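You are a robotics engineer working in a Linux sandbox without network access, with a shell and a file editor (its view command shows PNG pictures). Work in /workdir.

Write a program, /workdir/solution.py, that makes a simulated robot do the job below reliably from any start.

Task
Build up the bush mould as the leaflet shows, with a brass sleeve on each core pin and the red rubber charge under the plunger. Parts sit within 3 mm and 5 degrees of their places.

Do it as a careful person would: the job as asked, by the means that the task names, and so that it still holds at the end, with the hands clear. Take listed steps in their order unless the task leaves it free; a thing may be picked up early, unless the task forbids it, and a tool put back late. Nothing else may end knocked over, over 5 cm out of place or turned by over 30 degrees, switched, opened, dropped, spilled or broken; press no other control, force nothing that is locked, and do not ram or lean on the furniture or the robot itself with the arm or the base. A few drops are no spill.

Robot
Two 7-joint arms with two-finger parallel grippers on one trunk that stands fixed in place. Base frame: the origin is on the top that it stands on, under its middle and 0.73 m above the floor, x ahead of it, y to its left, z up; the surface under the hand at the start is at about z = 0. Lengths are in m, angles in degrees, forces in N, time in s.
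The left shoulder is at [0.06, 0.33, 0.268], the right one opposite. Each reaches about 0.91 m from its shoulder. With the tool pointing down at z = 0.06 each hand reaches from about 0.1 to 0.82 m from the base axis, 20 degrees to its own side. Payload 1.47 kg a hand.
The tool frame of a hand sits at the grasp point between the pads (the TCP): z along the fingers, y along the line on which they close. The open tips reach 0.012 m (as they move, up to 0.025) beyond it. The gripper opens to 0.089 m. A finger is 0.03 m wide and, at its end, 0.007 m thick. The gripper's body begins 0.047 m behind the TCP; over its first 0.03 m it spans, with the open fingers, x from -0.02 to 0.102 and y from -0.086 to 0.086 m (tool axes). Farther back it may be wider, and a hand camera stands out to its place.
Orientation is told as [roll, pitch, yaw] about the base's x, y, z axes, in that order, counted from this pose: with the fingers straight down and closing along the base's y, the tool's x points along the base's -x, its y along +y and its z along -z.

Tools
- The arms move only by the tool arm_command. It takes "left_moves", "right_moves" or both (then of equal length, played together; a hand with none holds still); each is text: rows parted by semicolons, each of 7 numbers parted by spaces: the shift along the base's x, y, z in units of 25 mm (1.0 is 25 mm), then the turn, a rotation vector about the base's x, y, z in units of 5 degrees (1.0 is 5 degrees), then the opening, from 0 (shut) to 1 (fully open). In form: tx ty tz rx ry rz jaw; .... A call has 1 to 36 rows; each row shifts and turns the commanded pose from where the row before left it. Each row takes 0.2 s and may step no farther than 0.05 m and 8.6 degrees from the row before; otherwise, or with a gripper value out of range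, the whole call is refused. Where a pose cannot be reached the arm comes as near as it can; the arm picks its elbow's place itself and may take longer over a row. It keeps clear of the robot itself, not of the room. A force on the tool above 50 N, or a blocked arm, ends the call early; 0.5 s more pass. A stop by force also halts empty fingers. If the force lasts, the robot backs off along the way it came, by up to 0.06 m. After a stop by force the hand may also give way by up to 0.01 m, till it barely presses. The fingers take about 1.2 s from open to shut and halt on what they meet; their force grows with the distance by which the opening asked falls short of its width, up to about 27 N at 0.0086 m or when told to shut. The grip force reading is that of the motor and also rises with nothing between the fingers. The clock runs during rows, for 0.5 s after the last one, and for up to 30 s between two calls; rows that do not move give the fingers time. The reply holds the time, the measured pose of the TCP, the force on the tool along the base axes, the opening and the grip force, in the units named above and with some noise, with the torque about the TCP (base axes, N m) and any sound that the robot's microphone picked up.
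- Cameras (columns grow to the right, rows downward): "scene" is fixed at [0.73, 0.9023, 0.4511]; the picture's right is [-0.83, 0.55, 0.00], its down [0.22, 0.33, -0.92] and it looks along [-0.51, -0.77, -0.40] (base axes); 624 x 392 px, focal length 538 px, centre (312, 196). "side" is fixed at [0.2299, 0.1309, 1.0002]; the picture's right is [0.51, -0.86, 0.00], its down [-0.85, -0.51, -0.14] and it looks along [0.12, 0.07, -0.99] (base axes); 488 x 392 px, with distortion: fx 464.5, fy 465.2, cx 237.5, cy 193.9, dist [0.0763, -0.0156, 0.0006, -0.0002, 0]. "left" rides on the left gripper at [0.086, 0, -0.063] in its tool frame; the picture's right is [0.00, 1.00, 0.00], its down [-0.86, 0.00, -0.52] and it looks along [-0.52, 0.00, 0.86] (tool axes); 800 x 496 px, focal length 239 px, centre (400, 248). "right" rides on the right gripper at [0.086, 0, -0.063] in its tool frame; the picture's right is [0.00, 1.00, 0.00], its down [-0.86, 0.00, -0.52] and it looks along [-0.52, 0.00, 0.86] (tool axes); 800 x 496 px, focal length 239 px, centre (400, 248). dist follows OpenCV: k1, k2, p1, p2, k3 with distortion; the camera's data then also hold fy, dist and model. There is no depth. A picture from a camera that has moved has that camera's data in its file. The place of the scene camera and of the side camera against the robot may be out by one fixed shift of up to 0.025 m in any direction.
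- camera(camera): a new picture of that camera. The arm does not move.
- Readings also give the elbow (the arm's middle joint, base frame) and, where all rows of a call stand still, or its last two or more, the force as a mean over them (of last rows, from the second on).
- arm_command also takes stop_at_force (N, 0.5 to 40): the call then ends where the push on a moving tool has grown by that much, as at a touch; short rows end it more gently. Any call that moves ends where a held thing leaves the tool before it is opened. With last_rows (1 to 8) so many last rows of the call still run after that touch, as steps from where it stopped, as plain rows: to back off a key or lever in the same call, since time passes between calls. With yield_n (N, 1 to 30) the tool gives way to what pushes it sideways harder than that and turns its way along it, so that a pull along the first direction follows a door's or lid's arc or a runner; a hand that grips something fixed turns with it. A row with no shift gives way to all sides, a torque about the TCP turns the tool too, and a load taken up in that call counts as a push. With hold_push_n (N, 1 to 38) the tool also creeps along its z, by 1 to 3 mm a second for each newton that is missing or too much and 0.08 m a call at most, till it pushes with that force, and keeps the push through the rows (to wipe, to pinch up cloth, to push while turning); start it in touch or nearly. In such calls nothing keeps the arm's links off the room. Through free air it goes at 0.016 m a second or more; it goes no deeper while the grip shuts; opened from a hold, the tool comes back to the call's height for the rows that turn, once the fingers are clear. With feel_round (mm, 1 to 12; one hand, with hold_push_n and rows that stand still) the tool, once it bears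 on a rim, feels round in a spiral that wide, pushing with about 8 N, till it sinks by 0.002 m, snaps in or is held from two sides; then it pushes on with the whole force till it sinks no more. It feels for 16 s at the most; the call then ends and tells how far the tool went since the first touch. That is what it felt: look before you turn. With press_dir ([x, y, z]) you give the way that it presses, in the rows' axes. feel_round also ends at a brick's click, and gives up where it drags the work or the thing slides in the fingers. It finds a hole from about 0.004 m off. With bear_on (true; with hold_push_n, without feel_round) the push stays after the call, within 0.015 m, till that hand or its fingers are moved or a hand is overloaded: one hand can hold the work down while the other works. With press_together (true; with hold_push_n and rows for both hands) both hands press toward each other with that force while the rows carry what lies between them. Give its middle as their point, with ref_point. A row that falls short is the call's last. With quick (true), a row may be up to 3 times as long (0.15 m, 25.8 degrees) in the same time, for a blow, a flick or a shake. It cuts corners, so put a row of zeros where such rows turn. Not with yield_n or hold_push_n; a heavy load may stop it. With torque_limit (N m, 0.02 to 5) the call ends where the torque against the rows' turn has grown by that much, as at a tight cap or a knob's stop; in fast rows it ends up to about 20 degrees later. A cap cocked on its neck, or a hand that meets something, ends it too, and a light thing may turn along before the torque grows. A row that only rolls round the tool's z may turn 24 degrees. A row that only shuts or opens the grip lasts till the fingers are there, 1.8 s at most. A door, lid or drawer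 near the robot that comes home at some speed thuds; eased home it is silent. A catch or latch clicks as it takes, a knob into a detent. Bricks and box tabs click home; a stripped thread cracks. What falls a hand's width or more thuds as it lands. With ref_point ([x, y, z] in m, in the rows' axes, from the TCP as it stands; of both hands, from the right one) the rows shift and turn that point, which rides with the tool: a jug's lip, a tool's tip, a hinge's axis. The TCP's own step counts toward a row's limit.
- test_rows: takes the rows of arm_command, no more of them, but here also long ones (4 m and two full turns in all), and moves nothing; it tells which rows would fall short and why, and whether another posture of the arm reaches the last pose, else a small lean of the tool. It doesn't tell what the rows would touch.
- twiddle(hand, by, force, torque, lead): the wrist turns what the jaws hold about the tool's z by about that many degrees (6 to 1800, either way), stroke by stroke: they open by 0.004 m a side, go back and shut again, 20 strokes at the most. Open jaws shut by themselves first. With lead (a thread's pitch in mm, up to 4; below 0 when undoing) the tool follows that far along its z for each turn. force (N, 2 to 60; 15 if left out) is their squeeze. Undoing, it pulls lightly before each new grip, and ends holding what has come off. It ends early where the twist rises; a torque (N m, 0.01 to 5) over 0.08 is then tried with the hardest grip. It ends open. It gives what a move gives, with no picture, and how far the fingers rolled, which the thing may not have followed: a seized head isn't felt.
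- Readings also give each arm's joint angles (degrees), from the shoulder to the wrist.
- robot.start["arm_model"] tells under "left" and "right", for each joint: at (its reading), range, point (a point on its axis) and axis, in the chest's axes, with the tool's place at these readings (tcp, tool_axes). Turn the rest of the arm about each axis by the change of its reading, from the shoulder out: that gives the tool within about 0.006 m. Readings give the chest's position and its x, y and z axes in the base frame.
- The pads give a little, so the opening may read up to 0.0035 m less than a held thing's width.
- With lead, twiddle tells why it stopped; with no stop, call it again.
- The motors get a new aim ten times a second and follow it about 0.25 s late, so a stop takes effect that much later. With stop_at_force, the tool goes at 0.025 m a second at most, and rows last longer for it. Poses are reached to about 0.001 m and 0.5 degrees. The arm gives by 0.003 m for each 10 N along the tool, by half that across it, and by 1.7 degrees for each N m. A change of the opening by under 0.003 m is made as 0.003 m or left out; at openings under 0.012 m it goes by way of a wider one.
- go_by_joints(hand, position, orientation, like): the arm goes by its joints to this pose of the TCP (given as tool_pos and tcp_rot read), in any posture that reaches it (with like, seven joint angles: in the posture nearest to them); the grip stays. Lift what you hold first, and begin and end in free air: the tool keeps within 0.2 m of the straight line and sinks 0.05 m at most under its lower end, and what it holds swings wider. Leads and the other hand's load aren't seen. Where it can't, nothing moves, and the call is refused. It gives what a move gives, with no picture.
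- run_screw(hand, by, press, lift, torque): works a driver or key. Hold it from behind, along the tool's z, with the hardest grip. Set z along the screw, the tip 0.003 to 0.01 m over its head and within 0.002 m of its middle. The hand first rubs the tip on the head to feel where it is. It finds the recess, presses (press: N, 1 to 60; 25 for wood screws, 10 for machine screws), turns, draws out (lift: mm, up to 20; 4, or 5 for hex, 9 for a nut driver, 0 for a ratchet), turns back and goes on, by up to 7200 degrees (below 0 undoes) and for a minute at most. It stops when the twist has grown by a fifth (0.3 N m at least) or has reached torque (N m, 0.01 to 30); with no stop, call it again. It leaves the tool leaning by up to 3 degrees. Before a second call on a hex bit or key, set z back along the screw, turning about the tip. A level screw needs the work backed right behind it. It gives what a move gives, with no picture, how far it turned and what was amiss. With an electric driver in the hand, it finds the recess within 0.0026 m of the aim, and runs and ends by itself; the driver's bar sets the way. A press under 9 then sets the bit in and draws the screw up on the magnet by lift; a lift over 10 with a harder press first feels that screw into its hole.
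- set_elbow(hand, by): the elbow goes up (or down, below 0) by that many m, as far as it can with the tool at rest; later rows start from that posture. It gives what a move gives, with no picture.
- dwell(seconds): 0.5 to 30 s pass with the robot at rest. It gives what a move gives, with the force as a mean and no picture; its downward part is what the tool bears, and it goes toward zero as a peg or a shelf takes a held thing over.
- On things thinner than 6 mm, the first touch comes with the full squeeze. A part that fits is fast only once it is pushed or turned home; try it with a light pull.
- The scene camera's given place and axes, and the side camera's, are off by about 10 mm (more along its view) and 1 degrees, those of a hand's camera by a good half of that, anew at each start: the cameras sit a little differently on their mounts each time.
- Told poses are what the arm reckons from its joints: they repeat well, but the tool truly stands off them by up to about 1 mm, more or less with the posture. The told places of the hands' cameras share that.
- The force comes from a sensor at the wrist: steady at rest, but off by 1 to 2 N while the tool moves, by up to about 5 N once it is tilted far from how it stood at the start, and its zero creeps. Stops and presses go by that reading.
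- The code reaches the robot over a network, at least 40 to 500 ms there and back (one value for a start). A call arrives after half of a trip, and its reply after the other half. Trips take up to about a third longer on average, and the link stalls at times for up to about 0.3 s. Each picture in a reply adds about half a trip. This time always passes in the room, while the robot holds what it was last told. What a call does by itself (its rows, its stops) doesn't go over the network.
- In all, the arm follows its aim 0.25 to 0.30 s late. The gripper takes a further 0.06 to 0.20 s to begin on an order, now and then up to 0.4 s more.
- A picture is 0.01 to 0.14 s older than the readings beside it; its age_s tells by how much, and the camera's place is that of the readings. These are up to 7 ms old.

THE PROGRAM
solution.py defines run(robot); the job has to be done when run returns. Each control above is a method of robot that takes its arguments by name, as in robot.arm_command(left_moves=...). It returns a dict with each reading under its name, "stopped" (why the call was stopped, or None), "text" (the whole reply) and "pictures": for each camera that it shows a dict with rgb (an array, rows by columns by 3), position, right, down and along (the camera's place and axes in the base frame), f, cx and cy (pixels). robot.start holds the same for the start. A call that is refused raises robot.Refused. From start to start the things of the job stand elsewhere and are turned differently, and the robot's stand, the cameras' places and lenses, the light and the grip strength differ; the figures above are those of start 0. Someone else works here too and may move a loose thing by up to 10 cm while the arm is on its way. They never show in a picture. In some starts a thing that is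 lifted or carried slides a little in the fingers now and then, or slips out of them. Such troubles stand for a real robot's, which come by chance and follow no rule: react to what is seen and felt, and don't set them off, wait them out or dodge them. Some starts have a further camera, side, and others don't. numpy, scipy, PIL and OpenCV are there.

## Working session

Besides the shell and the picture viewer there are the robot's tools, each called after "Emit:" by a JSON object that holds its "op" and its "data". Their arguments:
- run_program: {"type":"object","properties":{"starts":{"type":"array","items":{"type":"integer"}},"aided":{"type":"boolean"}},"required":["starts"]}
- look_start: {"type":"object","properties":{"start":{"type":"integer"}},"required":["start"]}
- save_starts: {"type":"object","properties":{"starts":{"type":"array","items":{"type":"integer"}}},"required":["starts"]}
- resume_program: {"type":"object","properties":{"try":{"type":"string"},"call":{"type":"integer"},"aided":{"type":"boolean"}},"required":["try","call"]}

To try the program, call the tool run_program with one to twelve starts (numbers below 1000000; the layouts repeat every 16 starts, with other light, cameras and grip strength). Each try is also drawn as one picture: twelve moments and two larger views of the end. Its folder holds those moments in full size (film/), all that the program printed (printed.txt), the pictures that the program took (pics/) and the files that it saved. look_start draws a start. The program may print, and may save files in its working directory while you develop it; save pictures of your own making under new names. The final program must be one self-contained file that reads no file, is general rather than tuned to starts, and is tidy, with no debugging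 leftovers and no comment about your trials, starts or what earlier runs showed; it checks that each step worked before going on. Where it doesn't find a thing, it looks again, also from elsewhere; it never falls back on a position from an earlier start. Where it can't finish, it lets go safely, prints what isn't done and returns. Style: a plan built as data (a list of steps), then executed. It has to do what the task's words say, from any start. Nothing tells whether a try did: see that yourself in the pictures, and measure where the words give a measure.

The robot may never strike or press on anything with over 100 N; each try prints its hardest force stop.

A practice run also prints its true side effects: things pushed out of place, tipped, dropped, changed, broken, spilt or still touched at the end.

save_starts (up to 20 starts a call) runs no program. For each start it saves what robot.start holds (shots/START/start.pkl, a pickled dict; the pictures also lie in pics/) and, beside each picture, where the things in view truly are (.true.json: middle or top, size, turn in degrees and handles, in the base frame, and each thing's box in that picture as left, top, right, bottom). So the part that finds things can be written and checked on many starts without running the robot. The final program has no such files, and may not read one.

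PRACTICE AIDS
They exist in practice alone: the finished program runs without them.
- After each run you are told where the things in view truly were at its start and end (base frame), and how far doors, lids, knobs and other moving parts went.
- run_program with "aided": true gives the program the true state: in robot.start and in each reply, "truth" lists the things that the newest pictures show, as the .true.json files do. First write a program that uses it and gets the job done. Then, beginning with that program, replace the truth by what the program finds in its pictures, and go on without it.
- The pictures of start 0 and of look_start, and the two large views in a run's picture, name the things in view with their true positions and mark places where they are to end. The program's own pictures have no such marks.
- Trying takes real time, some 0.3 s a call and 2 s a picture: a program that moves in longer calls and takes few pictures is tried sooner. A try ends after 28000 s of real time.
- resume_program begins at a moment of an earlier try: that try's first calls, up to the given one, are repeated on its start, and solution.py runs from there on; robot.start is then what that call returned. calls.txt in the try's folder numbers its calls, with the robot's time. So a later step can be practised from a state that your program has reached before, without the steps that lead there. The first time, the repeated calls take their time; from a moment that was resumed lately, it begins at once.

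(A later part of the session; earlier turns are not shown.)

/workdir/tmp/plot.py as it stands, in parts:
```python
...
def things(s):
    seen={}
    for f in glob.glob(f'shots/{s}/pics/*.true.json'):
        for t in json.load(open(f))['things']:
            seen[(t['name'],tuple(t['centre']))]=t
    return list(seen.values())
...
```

View /workdir/tmp/lay.png

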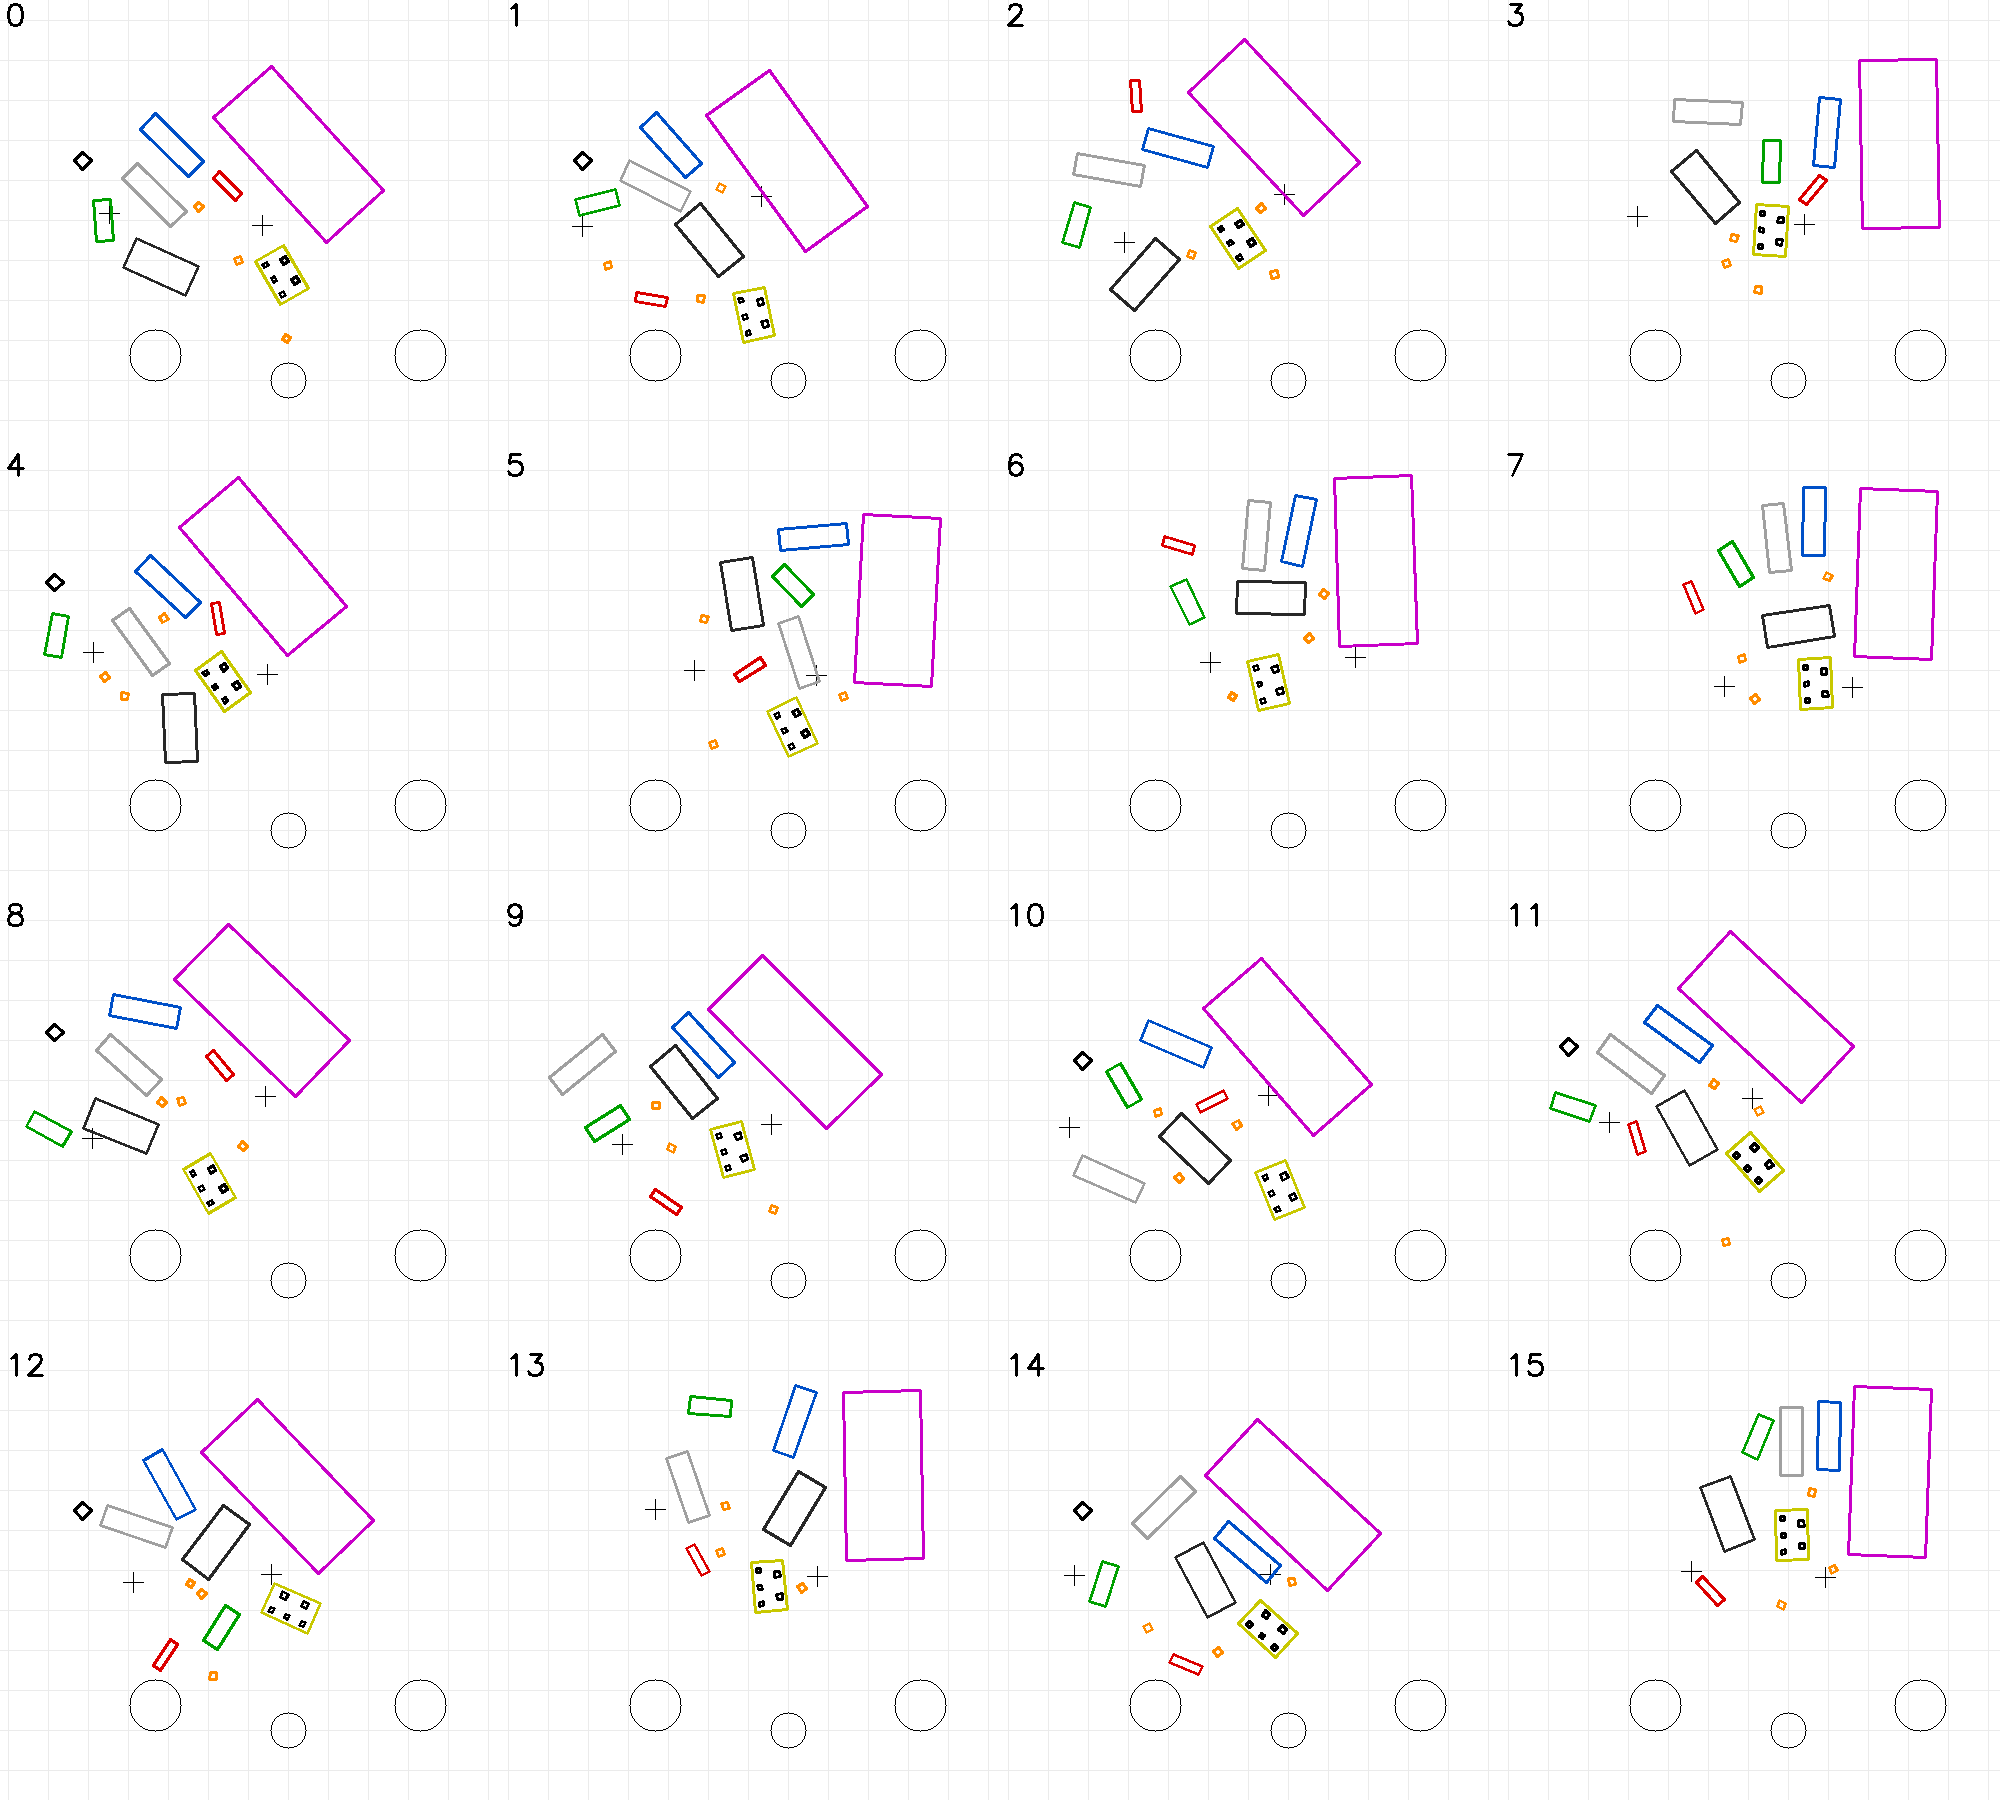

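View /workdir/tmp/leaf.png

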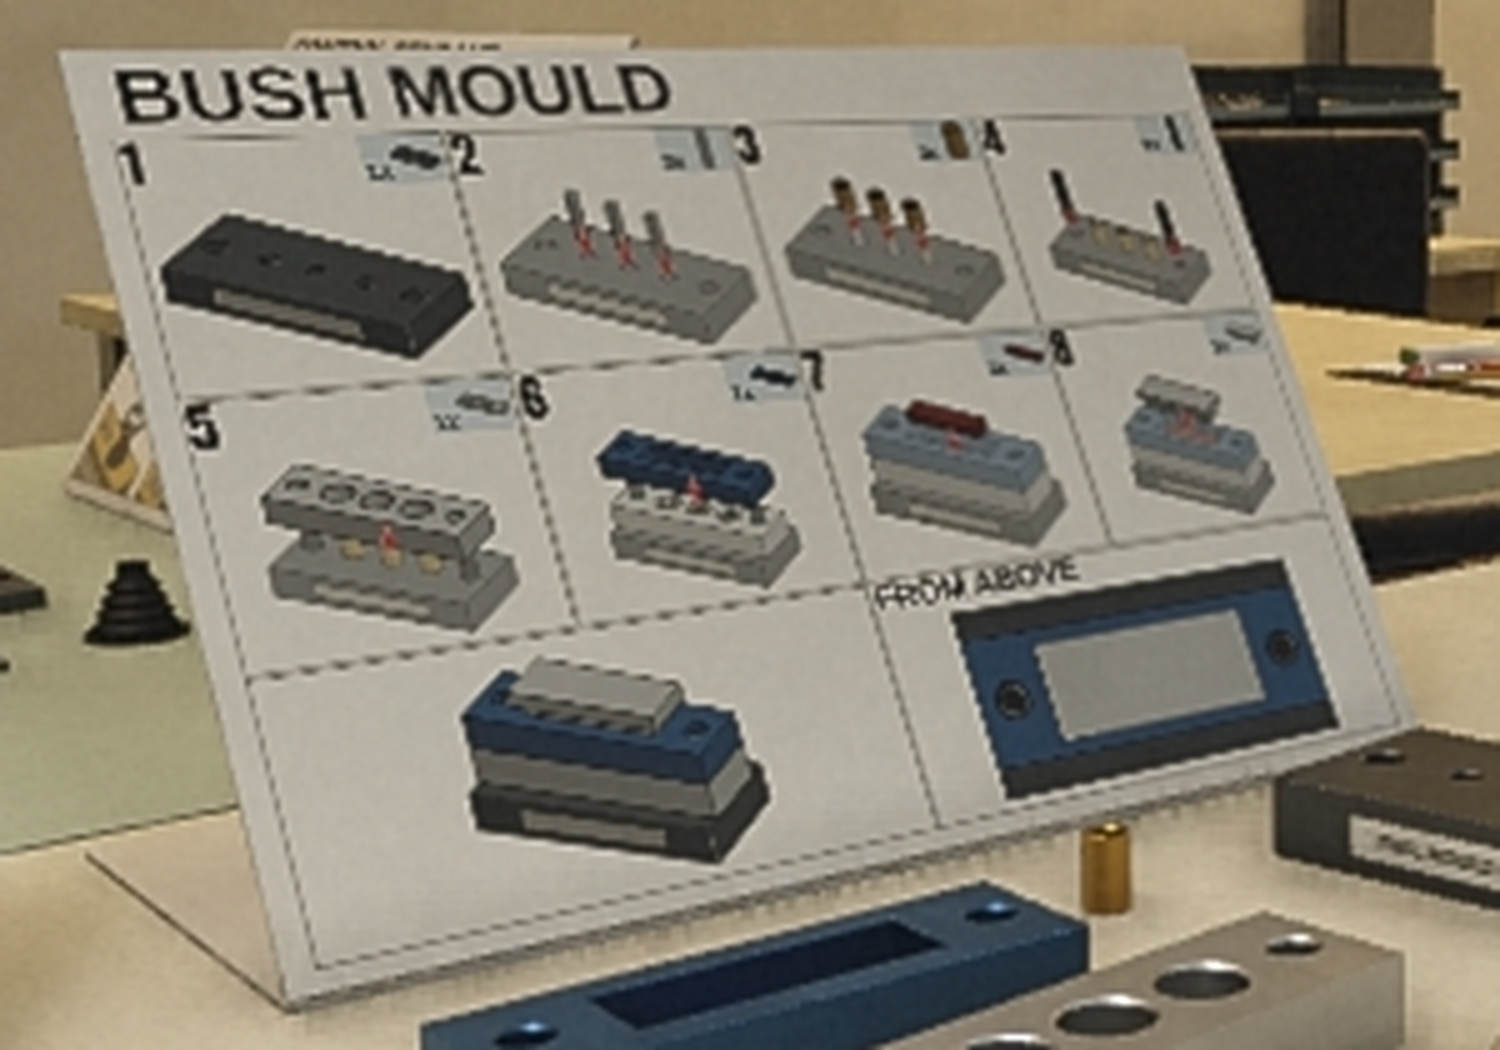

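View /workdir/tmp/scene1.png

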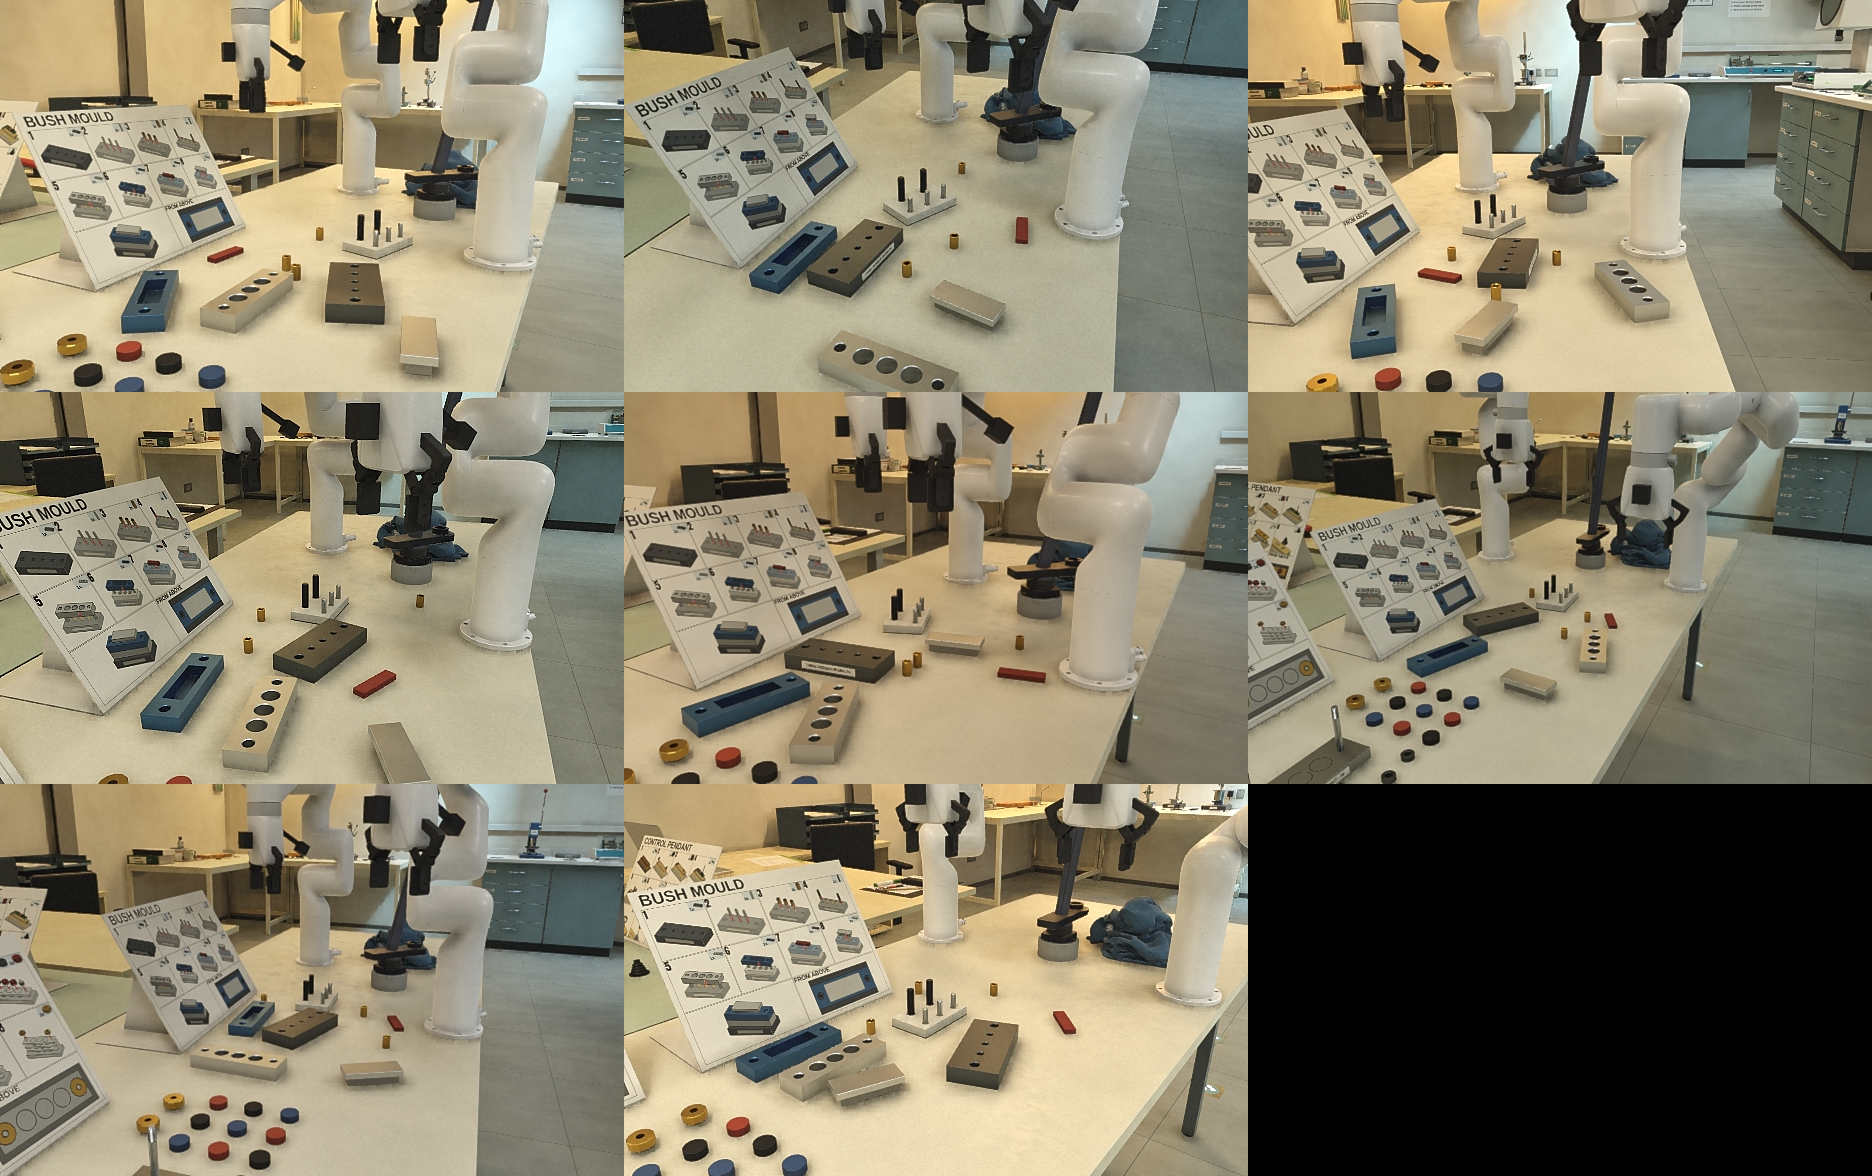

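```bash
cd /workdir; cat > tmp/reach.py <<'E'
import sys; sys.path.insert(0,'tmp')
from plot import things
import numpy as np
for s in range(16):
    out=[]
    for t in things(s):
        if t['name'] in('rubber puck','core pin','guide pin','mould leaflet'):continue
        c=np.array(t['centre'][:2]); 
        dl=c-[.06,.33];dr=c-[.06,-.33]
        l,r=np.linalg.norm(dl),np.linalg.norm(dr)
        if l>0.64 or l<0.24 or t['name']=='mould base':
            rel=lambda d:round((t['yaw']-np.degrees(np.arctan2(d[1],d[0]))+90)%180-90)
            out.append(f"{t['name'].split()[1]}{c} L{l:.3f}/{rel(dl)} R{r:.3f}/{rel(dr)}")
    print(s,' | '.join(out))
E
python3 tmp/reach.py
cat > solution.py <<'E'
import numpy as np, pickle, time
from scipy.spatial.transform import Rotation as Rot
R0=np.diag([-1.,1,-1])
def pose(r,h): return np.array(r[h+'_tool_pos']), Rot.from_euler('xyz',r[h+'_tcp_rot'],degrees=True).as_matrix()@R0
def run(robot):
    st={'r':robot.start}; shots=[]
    print([a for a in dir(robot) if not a.startswith('_')])
    def go(h,p,yaw,jaw=1.0):
        p0,Ra=pose(st['r'],h); Rb=Rot.from_euler('z',yaw,degrees=True).as_matrix()@R0
        rv=np.degrees(Rot.from_matrix(Rb@Ra.T).as_rotvec()); d=np.array(p)-p0
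        n=int(max(1,np.ceil(np.linalg.norm(d)/.04),np.ceil(np.linalg.norm(rv)/8)))
        row=' '.join(f'{v:.4f}' for v in [*(d/n/.025),*(rv/n/5),jaw])
        t=time.time()
        r=robot.arm_command(**{h+'_moves':';'.join([row]*n)}); st['r']=r
        print('go',h,np.round(p,4),yaw,'->',r[h+'_tool_pos'],r[h+'_tcp_rot'],r['stopped'],list(r['pictures']),r[h+'_joint angles'],r['time_s'],round(time.time()-t,2))
        return r
    def snap(h,tag):
        t=time.time();r=robot.camera(camera=h); print('snap',tag,list(r),round(time.time()-t,2)) if not shots else None
        shots.append((tag,r))
    T={t['name']:t for t in robot.start['truth']}
    r=go('right',[.39,.06,.38],0); print(r['text'])
    go('right',[.25,-.35,.38],0)
    print(robot.test_rows(left_moves='14 -5 -13 0 0 0 1'))
    for n in ['mould base','cavity plate','transfer pot','mould plunger','rubber charge','brass sleeve','pin block']:
        t=T[n];c=t['centre']
        p=st['r']['left_tool_pos']
        go('left',[p[0],p[1],.2],0)
        go('left',[c[0],c[1],.2],0);snap('left',n+' hi')
        z=t['foot_top_z'][1]+.03+(.05 if n=='pin block' else 0)
        go('left',[c[0],c[1],z],0);snap('left',n+' lo')
        go('left',[c[0]+.03,c[1],z],0) if n in ('mould base','cavity plate','pin block') else None;snap('left',n+' lo2')
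    go('left',[.3,.2,.3],0)
    go('left',[.38,.16,.2],-45);snap('left','leaf')
    pickle.dump(shots,open('shots.pkl','wb'))
E
```

```text
0 base[0.283 0.317] L0.223/69 R0.684/-5
1 base[0.349 0.196] L0.319/64 R0.600/-22 | sleeve[0.203 0.218] L0.182/34 R0.566/-79 | charge[0.201 0.342] L0.142/76 R0.687/3
2 base[0.264 0.358] L0.206/-49 R0.718/66 | charge[0.71 0.38] L0.652/0 R0.963/-44
3 base[0.482 0.206] L0.440/56 R0.682/-12 | pot[ 0.618 -0.097] L0.703/32 R0.605/-28
4 base[0.255 0.27 ] L0.204/19 R0.631/-70
5 base[0.59  0.115] L0.572/31 R0.692/-31 | sleeve[0.214 0.187] L0.210/-31 R0.539/33 | pot[ 0.733 -0.064] L0.780/-55 R0.724/73 | plunger[ 0.611 -0.012] L0.649/76 R0.636/14
6 base[0.579 0.043] L0.593/-62 R0.639/53 | sleeve[ 0.589 -0.089] L0.675/-1 R0.581/-63 | plate[0.736 0.079] L0.721/15 R0.790/-36 | pot[ 0.748 -0.027] L0.775/15 R0.752/-36 | charge[0.711 0.274] L0.653/78 R0.888/30
7 base[ 0.509 -0.027] L0.574/-43 R0.542/65 | sleeve[ 0.633 -0.1  ] L0.716/-75 R0.617/46 | plate[0.73  0.028] L0.735/30 R0.760/-22 | pot[ 0.771 -0.065] L0.813/28 R0.759/-21
8 base[0.384 0.418] L0.336/53 R0.815/1 | block[0.241 0.196] L0.225/67 R0.556/-41
9 base[0.494 0.26 ] L0.440/48 R0.732/-15 | charge[0.195 0.305] L0.137/65 R0.649/-23
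10 base[0.329 0.233] L0.286/66 R0.624/-18 | sleeve[0.255 0.272] L0.203/-30 R0.633/61 | plate[0.252 0.447] L0.225/35 R0.800/-10
11 base[0.38  0.252] L0.329/43 R0.664/-32 | sleeve[0.095 0.155] L0.178/88 R0.486/-77
12 base[0.469 0.18 ] L0.436/-17 R0.654/-88 | sleeve[0.135 0.187] L0.161/61 R0.522/-83 | charge[0.187 0.306] L0.129/-22 R0.649/68
13 base[ 0.554 -0.016] L0.603/4 R0.585/-63 | pot[ 0.771 -0.017] L0.791/7 R0.777/-43 | plunger[0.808 0.194] L0.760/-85 R0.913/50
14 base[0.375 0.206] L0.339/49 R0.622/-32 | sleeve[0.255 0.35 ] L0.196/-72 R0.707/40 | sleeve[0.196 0.175] L0.206/-3 R0.523/53 | charge[0.163 0.255] L0.127/-77 R0.594/-13
15 base[0.541 0.151] L0.513/41 R0.680/-24 | sleeve[ 0.594 -0.06 ] L0.661/-62 R0.598/55 | plate[ 0.721 -0.008] L0.742/27 R0.735/-26 | pot[ 0.735 -0.102] L0.801/32 R0.712/-20 | plunger[0.733 0.075] L0.720/-2 R0.785/-54
```

Emit:
{"op": "run_program", "data": {"starts": [0], "aided": true}}

```text
start 0: the program ran to its end; ended at 46 s after 51 calls; force stops 0; side effects: none; picture: runs/002_start0/film.png
truly, at the start (base frame, m): mould base middle [0.283, 0.317, 0.014], turned 66.0 degrees; core pin middle [0.287, 0.056, 0.026], turned 120.0 degrees; core pin middle [0.251, 0.035, 0.026], turned 120.0 degrees; core pin middle [0.214, 0.014, 0.026], turned 120.0 degrees; guide pin middle [0.298, 0.009, 0.036], turned 120.0 degrees; guide pin middle [0.249, -0.019, 0.036], turned 120.0 degrees; brass sleeve middle [0.433, 0.223, 0.013], turned 47.0 degrees; brass sleeve middle [0.104, 0.004, 0.013], turned -117.0 degrees; brass sleeve middle [0.299, 0.124, 0.013], turned -163.0 degrees; cavity plate middle [0.463, 0.334, 0.013], turned -135.0 degrees; transfer pot middle [0.587, 0.29, 0.012], turned -134.0 degrees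; rubber charge middle [0.485, 0.152, 0.006], turned -135.0 degrees; mould plunger middle [0.399, 0.461, 0.014], turned -176.0 degrees; mould leaflet middle [0.564, -0.027, 0.133], turned -138.0 degrees; pin block middle [0.262, 0.015, 0.009], turned -150.0 degrees; rubber puck middle [0.548, 0.513, 0.006], turned 135.0 degrees
truly, at the end (base frame, m): mould base middle [0.283, 0.317, 0.014], turned 66.0 degrees; core pin middle [0.287, 0.056, 0.026], turned 120.0 degrees; core pin middle [0.251, 0.035, 0.026], turned 120.0 degrees; core pin middle [0.214, 0.014, 0.026], turned 120.0 degrees; guide pin middle [0.298, 0.009, 0.036], turned 120.0 degrees; guide pin middle [0.249, -0.019, 0.036], turned 120.0 degrees; brass sleeve middle [0.433, 0.223, 0.013], turned 47.0 degrees; brass sleeve middle [0.104, 0.004, 0.013], turned -117.0 degrees; brass sleeve middle [0.299, 0.124, 0.013], turned -163.0 degrees; cavity plate middle [0.463, 0.334, 0.013], turned -135.0 degrees; transfer pot middle [0.587, 0.29, 0.012], turned -134.0 degrees; rubber charge middle [0.485, 0.152, 0.006], turned -135.0 degrees; mould plunger middle [0.399, 0.461, 0.014], turned -176.0 degrees; pin block middle [0.262, 0.015, 0.009], turned -150.0 degrees; mould leaflet middle [0.564, -0.027, 0.133], turned -138.0 degrees; rubber puck middle [0.633, 0.428, 0.006], turned 135.0 degrees
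  ] 0 -> [0.4921, 0.3337, 0.2002] [0.0, -0.2, 0.1] None [] [-78.2, -20.2, 72.4, 127.0, 22.1, 61.0, 162.2] 18.3 0.97
go left [0.587 0.29  0.2  ] 0 -> [0.5871, 0.2904, 0.1991] [0.0, 0.1, 0.1] None [] [-115.6, -31.0, 108.1, 104.4, 31.7, 68.5, 162.6] 19.5 0.9
go left [0.587 0.29  0.054] 0 -> [0.5874, 0.29, 0.0546] [-0.1, -0.1, 0.1] None [] [-124.6, -41.9, 122.7, 111.7, 45.3, 52.3, 154.6] 21.2 1.12
go left [0.5874 0.29   0.2   ] 0 -> [0.5865, 0.2894, 0.2005] [0.2, -0.1, -0.3] None [] [-114.8, -30.9, 107.4, 104.7, 31.7, 68.3, 162.3] 23.0 0.99
go left [0.399 0.461 0.2  ] 0 -> [0.3993, 0.4603, 0.1995] [0.0, -0.2, -0.1] None [] [-78.7, -31.6, 52.0, 139.5, 27.5, 63.9, 135.8] 25.1 1.43
go left [0.399 0.461 0.057] 0 -> [0.3992, 0.4624, 0.0573] [-0.2, 0.4, 0.1] None [] [-108.2, -9.2, 89.0, 149.7, 17.6, 32.0, 145.8] 26.7 0.99
go left [0.3992 0.4624 0.2   ] 0 -> [0.3992, 0.4616, 0.1999] [0.2, -0.2, 0.2] None [] [-79.5, -32.1, 52.6, 139.4, 27.9, 64.1, 135.6] 28.5 0.95
go left [0.485 0.152 0.2  ] 0 -> [0.4844, 0.1516, 0.1993] [0.0, 0.2, -0.2] None [] [-75.5, -42.8, 82.8, 118.5, 44.4, 74.2, 169.4] 31.0 1.59
go left [0.485 0.152 0.041] 0 -> [0.4844, 0.1533, 0.0416] [0.0, 0.1, -0.1] None [] [-87.8, -49.4, 106.4, 125.8, 61.1, 56.4, 161.3] 32.6 0.99
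go left [0.4844 0.1533 0.2   ] 0 -> [0.4853, 0.1524, 0.2] [-0.1, -0.2, -0.1] None [] [-75.3, -42.6, 82.6, 118.7, 44.4, 73.7, 169.5] 34.4 1.0
go left [0.299 0.124 0.2  ] 0 -> [0.2981, 0.1244, 0.2002] [0.0, -0.4, 0.4] None [] [-35.9, -68.5, 58.0, 144.1, 52.0, 89.2, 174.3] 36.0 1.13
go left [0.299 0.124 0.055] 0 -> [0.2991, 0.1245, 0.055] [0.3, 0.3, -0.2] None [] [-39.1, -67.3, 84.4, 153.0, 74.1, 72.6, 169.1] 37.5 1.06
go left [0.2991 0.1245 0.2   ] 0 -> [0.2991, 0.1246, 0.1993] [-0.1, -0.2, 0.0] None [] [-35.8, -67.8, 58.0, 144.2, 51.9, 88.7, 173.9] 39.3 1.12
go left [0.262 0.015 0.2  ] 0 -> [0.29, 0.0942, 0.1999] [0.1, -0.2, -0.1] None [] [-37.7, -73.5, 60.1, 140.9, 56.5, 94.4, 175.5] 40.1 0.65
go left [0.262 0.015 0.098] 0 -> [0.2901, 0.095, 0.2] [-0.3, 0.1, 0.0] None [] [-37.8, -73.2, 60.0, 141.0, 56.5, 94.4, 175.4] 41.1 0.67
go left [0.292 0.015 0.098] 0 -> [0.2893, 0.0943, 0.1984] [-0.3, 0.1, 0.0] None [] [-37.6, -73.3, 60.2, 141.1, 56.7, 94.4, 175.5] 42.1 0.62
go left [0.3 0.2 0.3] 0 -> [0.3003, 0.2005, 0.3003] [0.0, 0.0, 0.0] None [] [-43.9, -66.0, 40.7, 136.3, 37.3, 100.7, 163.4] 43.7 1.13
go left [0.38 0.16 0.2 ] -45 -> [0.3802, 0.159, 0.1999] [0.0, 0.0, -45.0] None [] [-46.0, -47.2, 62.4, 137.6, 42.5, 74.1, 127.4] 45.6 1.47
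```

```bash
cd /workdir; ls runs/002_start0 runs/002_start0/pics | head -30; head -c 4500 runs/002_start0/printed.txt; head -5 runs/002_start0/calls.txt; python3 -c "
from PIL import Image
import pickle
S=pickle.load(open('runs/002_start0/shots.pkl','rb'))
print([t for t,_ in S])
W=Image.new('RGB',(1600,496*3))
for k,i in enumerate([0,1,4,7,10,13]):
    W.paste(Image.fromarray(S[i][1]['pictures']['left']['rgb']),(800*(k%2),496*(k//2)))
W.save('tmp/a.png')
"
```

```text
runs/002_start0:
calls.txt
film
film.png
pics
printed.txt
shots.pkl
solution.py

runs/002_start0/pics:
000_left.json
000_left.png
000_right.json
000_right.png
000_scene.json
000_scene.png
000_side.json
000_side.png
007_left.json
007_left.png
009_left.json
009_left.png
011_left.json
011_left.png
015_left.json
015_left.png
017_left.json
017_left.png
019_left.json
019_left.png
['Refused', 'start']
go right [0.39 0.06 0.38] 0 -> [0.3901, 0.0594, 0.3802] [0.1, -0.1, 0.0] None [] [44.5, 7.7, 5.8, 82.6, -0.8, 89.6, -129.7] 0.8 0.54
time_s: 0.8
left_tool_pos: [0.4165, 0.4474, 0.3494]
left_tcp_rot: [0.2, 0.1, -0.1]
left_ft_force: [-0.1, 0.1, 0.0]
left_ft_torque: [-0.02, -0.02, 0.0]
left_gripper_width: 0.0887
left_grasp_force: 0.1
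left_joint angles: [-52.4, -22.9, 27.3, 116.7, 10.1, 84.0, 151.9]
left_elbow: [0.036, 0.259, 0.5561]
right_tool_pos: [0.3901, 0.0594, 0.3802]
right_tcp_rot: [0.1, -0.1, 0.0]
right_ft_force: [-0.2, -0.2, -0.2]
right_ft_torque: [0.02, -0.02, 0.0]
right_gripper_width: 0.0887
right_grasp_force: 0.1
right_joint angles: [44.5, 7.7, 5.8, 82.6, -0.8, 89.6, -129.7]
right_elbow: [0.1209, -0.2619, 0.5509]
right joints allow a turn about the tool's z of: [300.0, -40.0]
chest position: [0.0001, 0.0, 0.2679]
chest axes: [[1.0, 0.0, 0.0], [0.0, 1.0, 0.0], [0.0, 0.0, 1.0]]
go right [ 0.25 -0.35  0.38] 0 -> [0.2505, -0.3495, 0.3799] [0.0, -0.1, 0.0] None [] [34.5, -58.9, -17.2, 131.5, -15.2, 105.6, -158.7] 4.4 2.02
{'stopped': None, 'text': 'every row is in reach', 'every row is in reach': '', 'truth': [{'name': 'mould base', 'centre': [0.283, 0.317, 0.014], 'size': [0.17, 0.08, 0.028], 'yaw': 66.0, 'tilt': 0, 'foot_top_z': [0.0, 0.028]}, {'name': 'core pin', 'centre': [0.287, 0.056, 0.026], 'size': [0.01, 0.01, 0.043], 'yaw': 120.0, 'tilt': 0, 'foot_top_z': [0.004, 0.047]}, {'name': 'core pin', 'centre': [0.251, 0.035, 0.026], 'size': [0.01, 0.01, 0.043], 'yaw': 120.0, 'tilt': 0, 'foot_top_z': [0.004, 0.047]}, {'name': 'core pin', 'centre': [0.214, 0.014, 0.026], 'size': [0.01, 0.01, 0.043], 'yaw': 120.0, 'tilt': 0, 'foot_top_z': [0.004, 0.047]}, {'name': 'guide pin', 'centre': [0.298, 0.009, 0.036], 'size': [0.014, 0.014, 0.064], 'yaw': 120.0, 'tilt': 0, 'foot_top_z': [0.004, 0.068]}, {'name': 'guide pin', 'centre': [0.249, -0.019, 0.036], 'size': [0.014, 0.014, 0.064], 'yaw': 120.0, 'tilt': 0, 'foot_top_z': [0.004, 0.068]}, {'name': 'brass sleeve', 'centre': [0.433, 0.223, 0.013], 'size': [0.016, 0.016, 0.025], 'yaw': 47.0, 'tilt': 0, 'foot_top_z': [0.0, 0.025]}, {'name': 'brass sleeve',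 'centre': [0.104, 0.004, 0.013], 'size': [0.016, 0.016, 0.025], 'yaw': -117.0, 'tilt': 0, 'foot_top_z': [0.0, 0.025]}, {'name': 'brass sleeve', 'centre': [0.299, 0.124, 0.013], 'size': [0.016, 0.016, 0.025], 'yaw': -163.0, 'tilt': 0, 'foot_top_z': [0.0, 0.025]}, {'name': 'cavity plate', 'centre': [0.463, 0.334, 0.013], 'size': [0.17, 0.054, 0.026], 'yaw': -135.0, 'tilt': 0, 'foot_top_z': [0.0, 0.026]}, {'name': 'transfer pot', 'centre': [0.587, 0.29, 0.012], 'size': [0.17, 0.054, 0.024], 'yaw': -134.0, 'tilt': 0, 'foot_top_z': [0.0, 0.024]}, {'name': 'rubber charge', 'centre': [0.485, 0.152, 0.006], 'size': [0.078, 0.022, 0.011], 'yaw': -135.0, 'tilt': 0, 'foot_top_z': [0.0, 0.011]}, {'name': 'mould plunger', 'centre': [0.399, 0.461, 0.014], 'size': [0.104, 0.042, 0.027], 'yaw': -176.0, 'tilt': 0, 'foot_top_z': [0.0, 0.027]}, {'name': 'rubber puck', 'centre': [0.548, 0.513, 0.006], 'size': [0.029, 0.029, 0.012], 'yaw': 135.0, 'tilt': 0, 'foot_top_z': [0.0, 0.013]}, {'name': 'rubber puck', 'centre': [0.59, 0.47, 0.006], 'size': [0.029, 0.029, 0.012], 'yaw': 135.0, 'tilt': 0, 'foot_top_z': [0.0, 0.013]}, {'name': 'rubber puck', 'centre': [0.59, 0.554, 0.006], 'size': [0.029, 0.029, 0.012], 'yaw': 135.0, 'tilt': 0, 'foot_top_z': [0.0, 0.013]}], 'pictures': {}}
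go left [0.4165 0.4472 0.2   ] 0 -> [0.4163, 0.447, 0.2003] [0.1, 0.2, -0.2] None [] [-50.9, -19.0, 30.8, 138.2, 11.0, 58.9, 152.5] 5.9 0.84
go left [0.283 0.317 0.2  ] 0 -> [0.2831, 0.3173, 0.1992] [-0.1, -0.3, 0.2] None [] [-31.2, -60.2, 28.6, 161.1, 25.5, 76.9, 158.1] 7.7 1.18
snap mould base hi ['stopped', 'text', 'taken', 'truth', 'pictures'] 0.66
go left [0.283 0.317 0.058] 0 -> [0.2824, 0.3169, 0.0578] [0.0, 0.2, 0.2] None [] [-22.4, -35.6, 36.6, 175.9, 33.4, 39.1, 161.8] 9.5 1.08
go left [0.313 0.317 0.058] 0 -> [0.3143, 0.3169, 0.058] [0.0, 0.1, 0.2] None [] [-28.3, -26.7, 39.2, 170.3, 29.8, 34.8, 162.8] 10.5 0.58
go left [0.3143 0.3169 0.2   ] 0 -> [0.3131, 0.3172, 0.2003] [-0.1, -0.4, -0.3] None [] [-27.9, -50.0, 26.7, 157.5, 21.6, 70.3, 162.2] 12.1 0.96
go left [0.463 0.334 0.2  ] 0 -> [0.4642, 0.3337, 0.1994] [-0.1, 0.2, -0.2] None [] [-41.1, -13.4, 38.6, 132.8, 9.9, 58.3, 171.3] 13.8 1.11
go left [0.463 0.334 0.056] 0 -> [0.4629, 0.3344, 0.0562] [0.3, 0.0, 0.1] None [] [-113.0, -14.9, 114.3, 141.8, 24.0, 34.3, 162.0] 15.6 1.17
go lef1 0.8 s arm_command
2 4.4 s arm_command
3 4.5 s test_rows
4 5.9 s arm_command
5 7.7 s arm_command
['mould base hi', 'mould base lo', 'mould base lo2', 'cavity plate hi', 'cavity plate lo', 'cavity plate lo2', 'transfer pot hi', 'transfer pot lo', 'transfer pot lo2', 'mould plunger hi', 'mould plunger lo', 'mould plunger lo2', 'rubber charge hi', 'rubber charge lo', 'rubber charge lo2', 'brass sleeve hi', 'brass sleeve lo', 'brass sleeve lo2', 'pin block hi', 'pin block lo', 'pin block lo2', 'leaf']
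```

View /workdir/tmp/a.png

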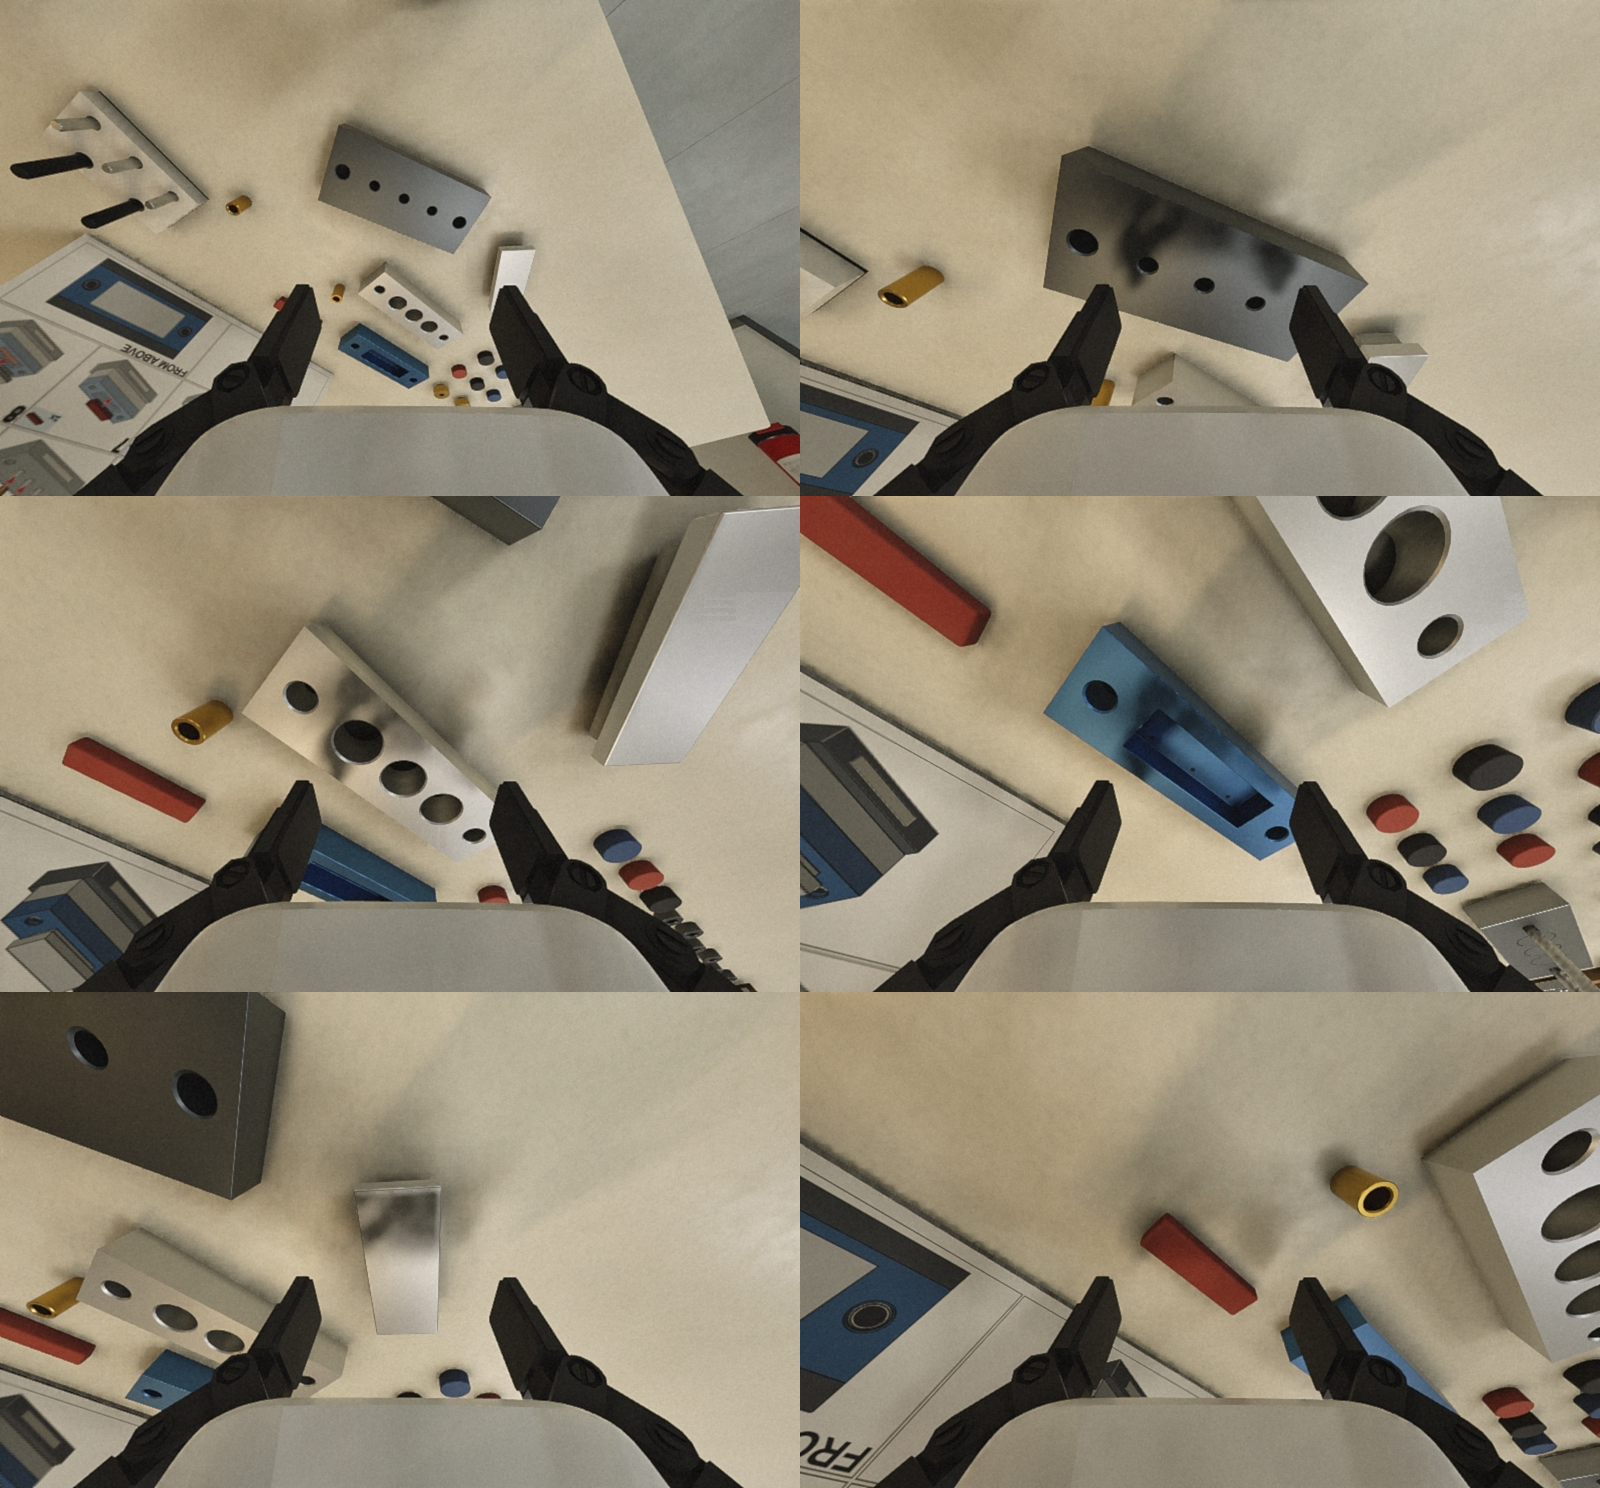

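```bash
cd /workdir; python3 -c "
from PIL import Image
import pickle
S=pickle.load(open('runs/002_start0/shots.pkl','rb'))
W=Image.new('RGB',(1600,496*2))
for k,i in enumerate([15,16,18,21]):
    W.paste(Image.fromarray(S[i][1]['pictures']['left']['rgb']),(800*(k%2),496*(k//2)))
W.save('tmp/a.png')
print(S[1][1]['text'],S[1][1]['taken'],{k:v for k,v in S[1][1]['pictures']['left'].items() if k!='rgb'})
"
```

```text
taken  {'position': array([0.1956, 0.3165, 0.1212]), 'right': array([-4.5e-03,  1.0e+00,  8.0e-04]), 'down': array([0.8567, 0.0035, 0.5158]), 'along': array([ 0.5158,  0.003 , -0.8567]), 'f': 238.8, 'cx': 400.0, 'cy': 248.0, 'age_s': 0.03}
```

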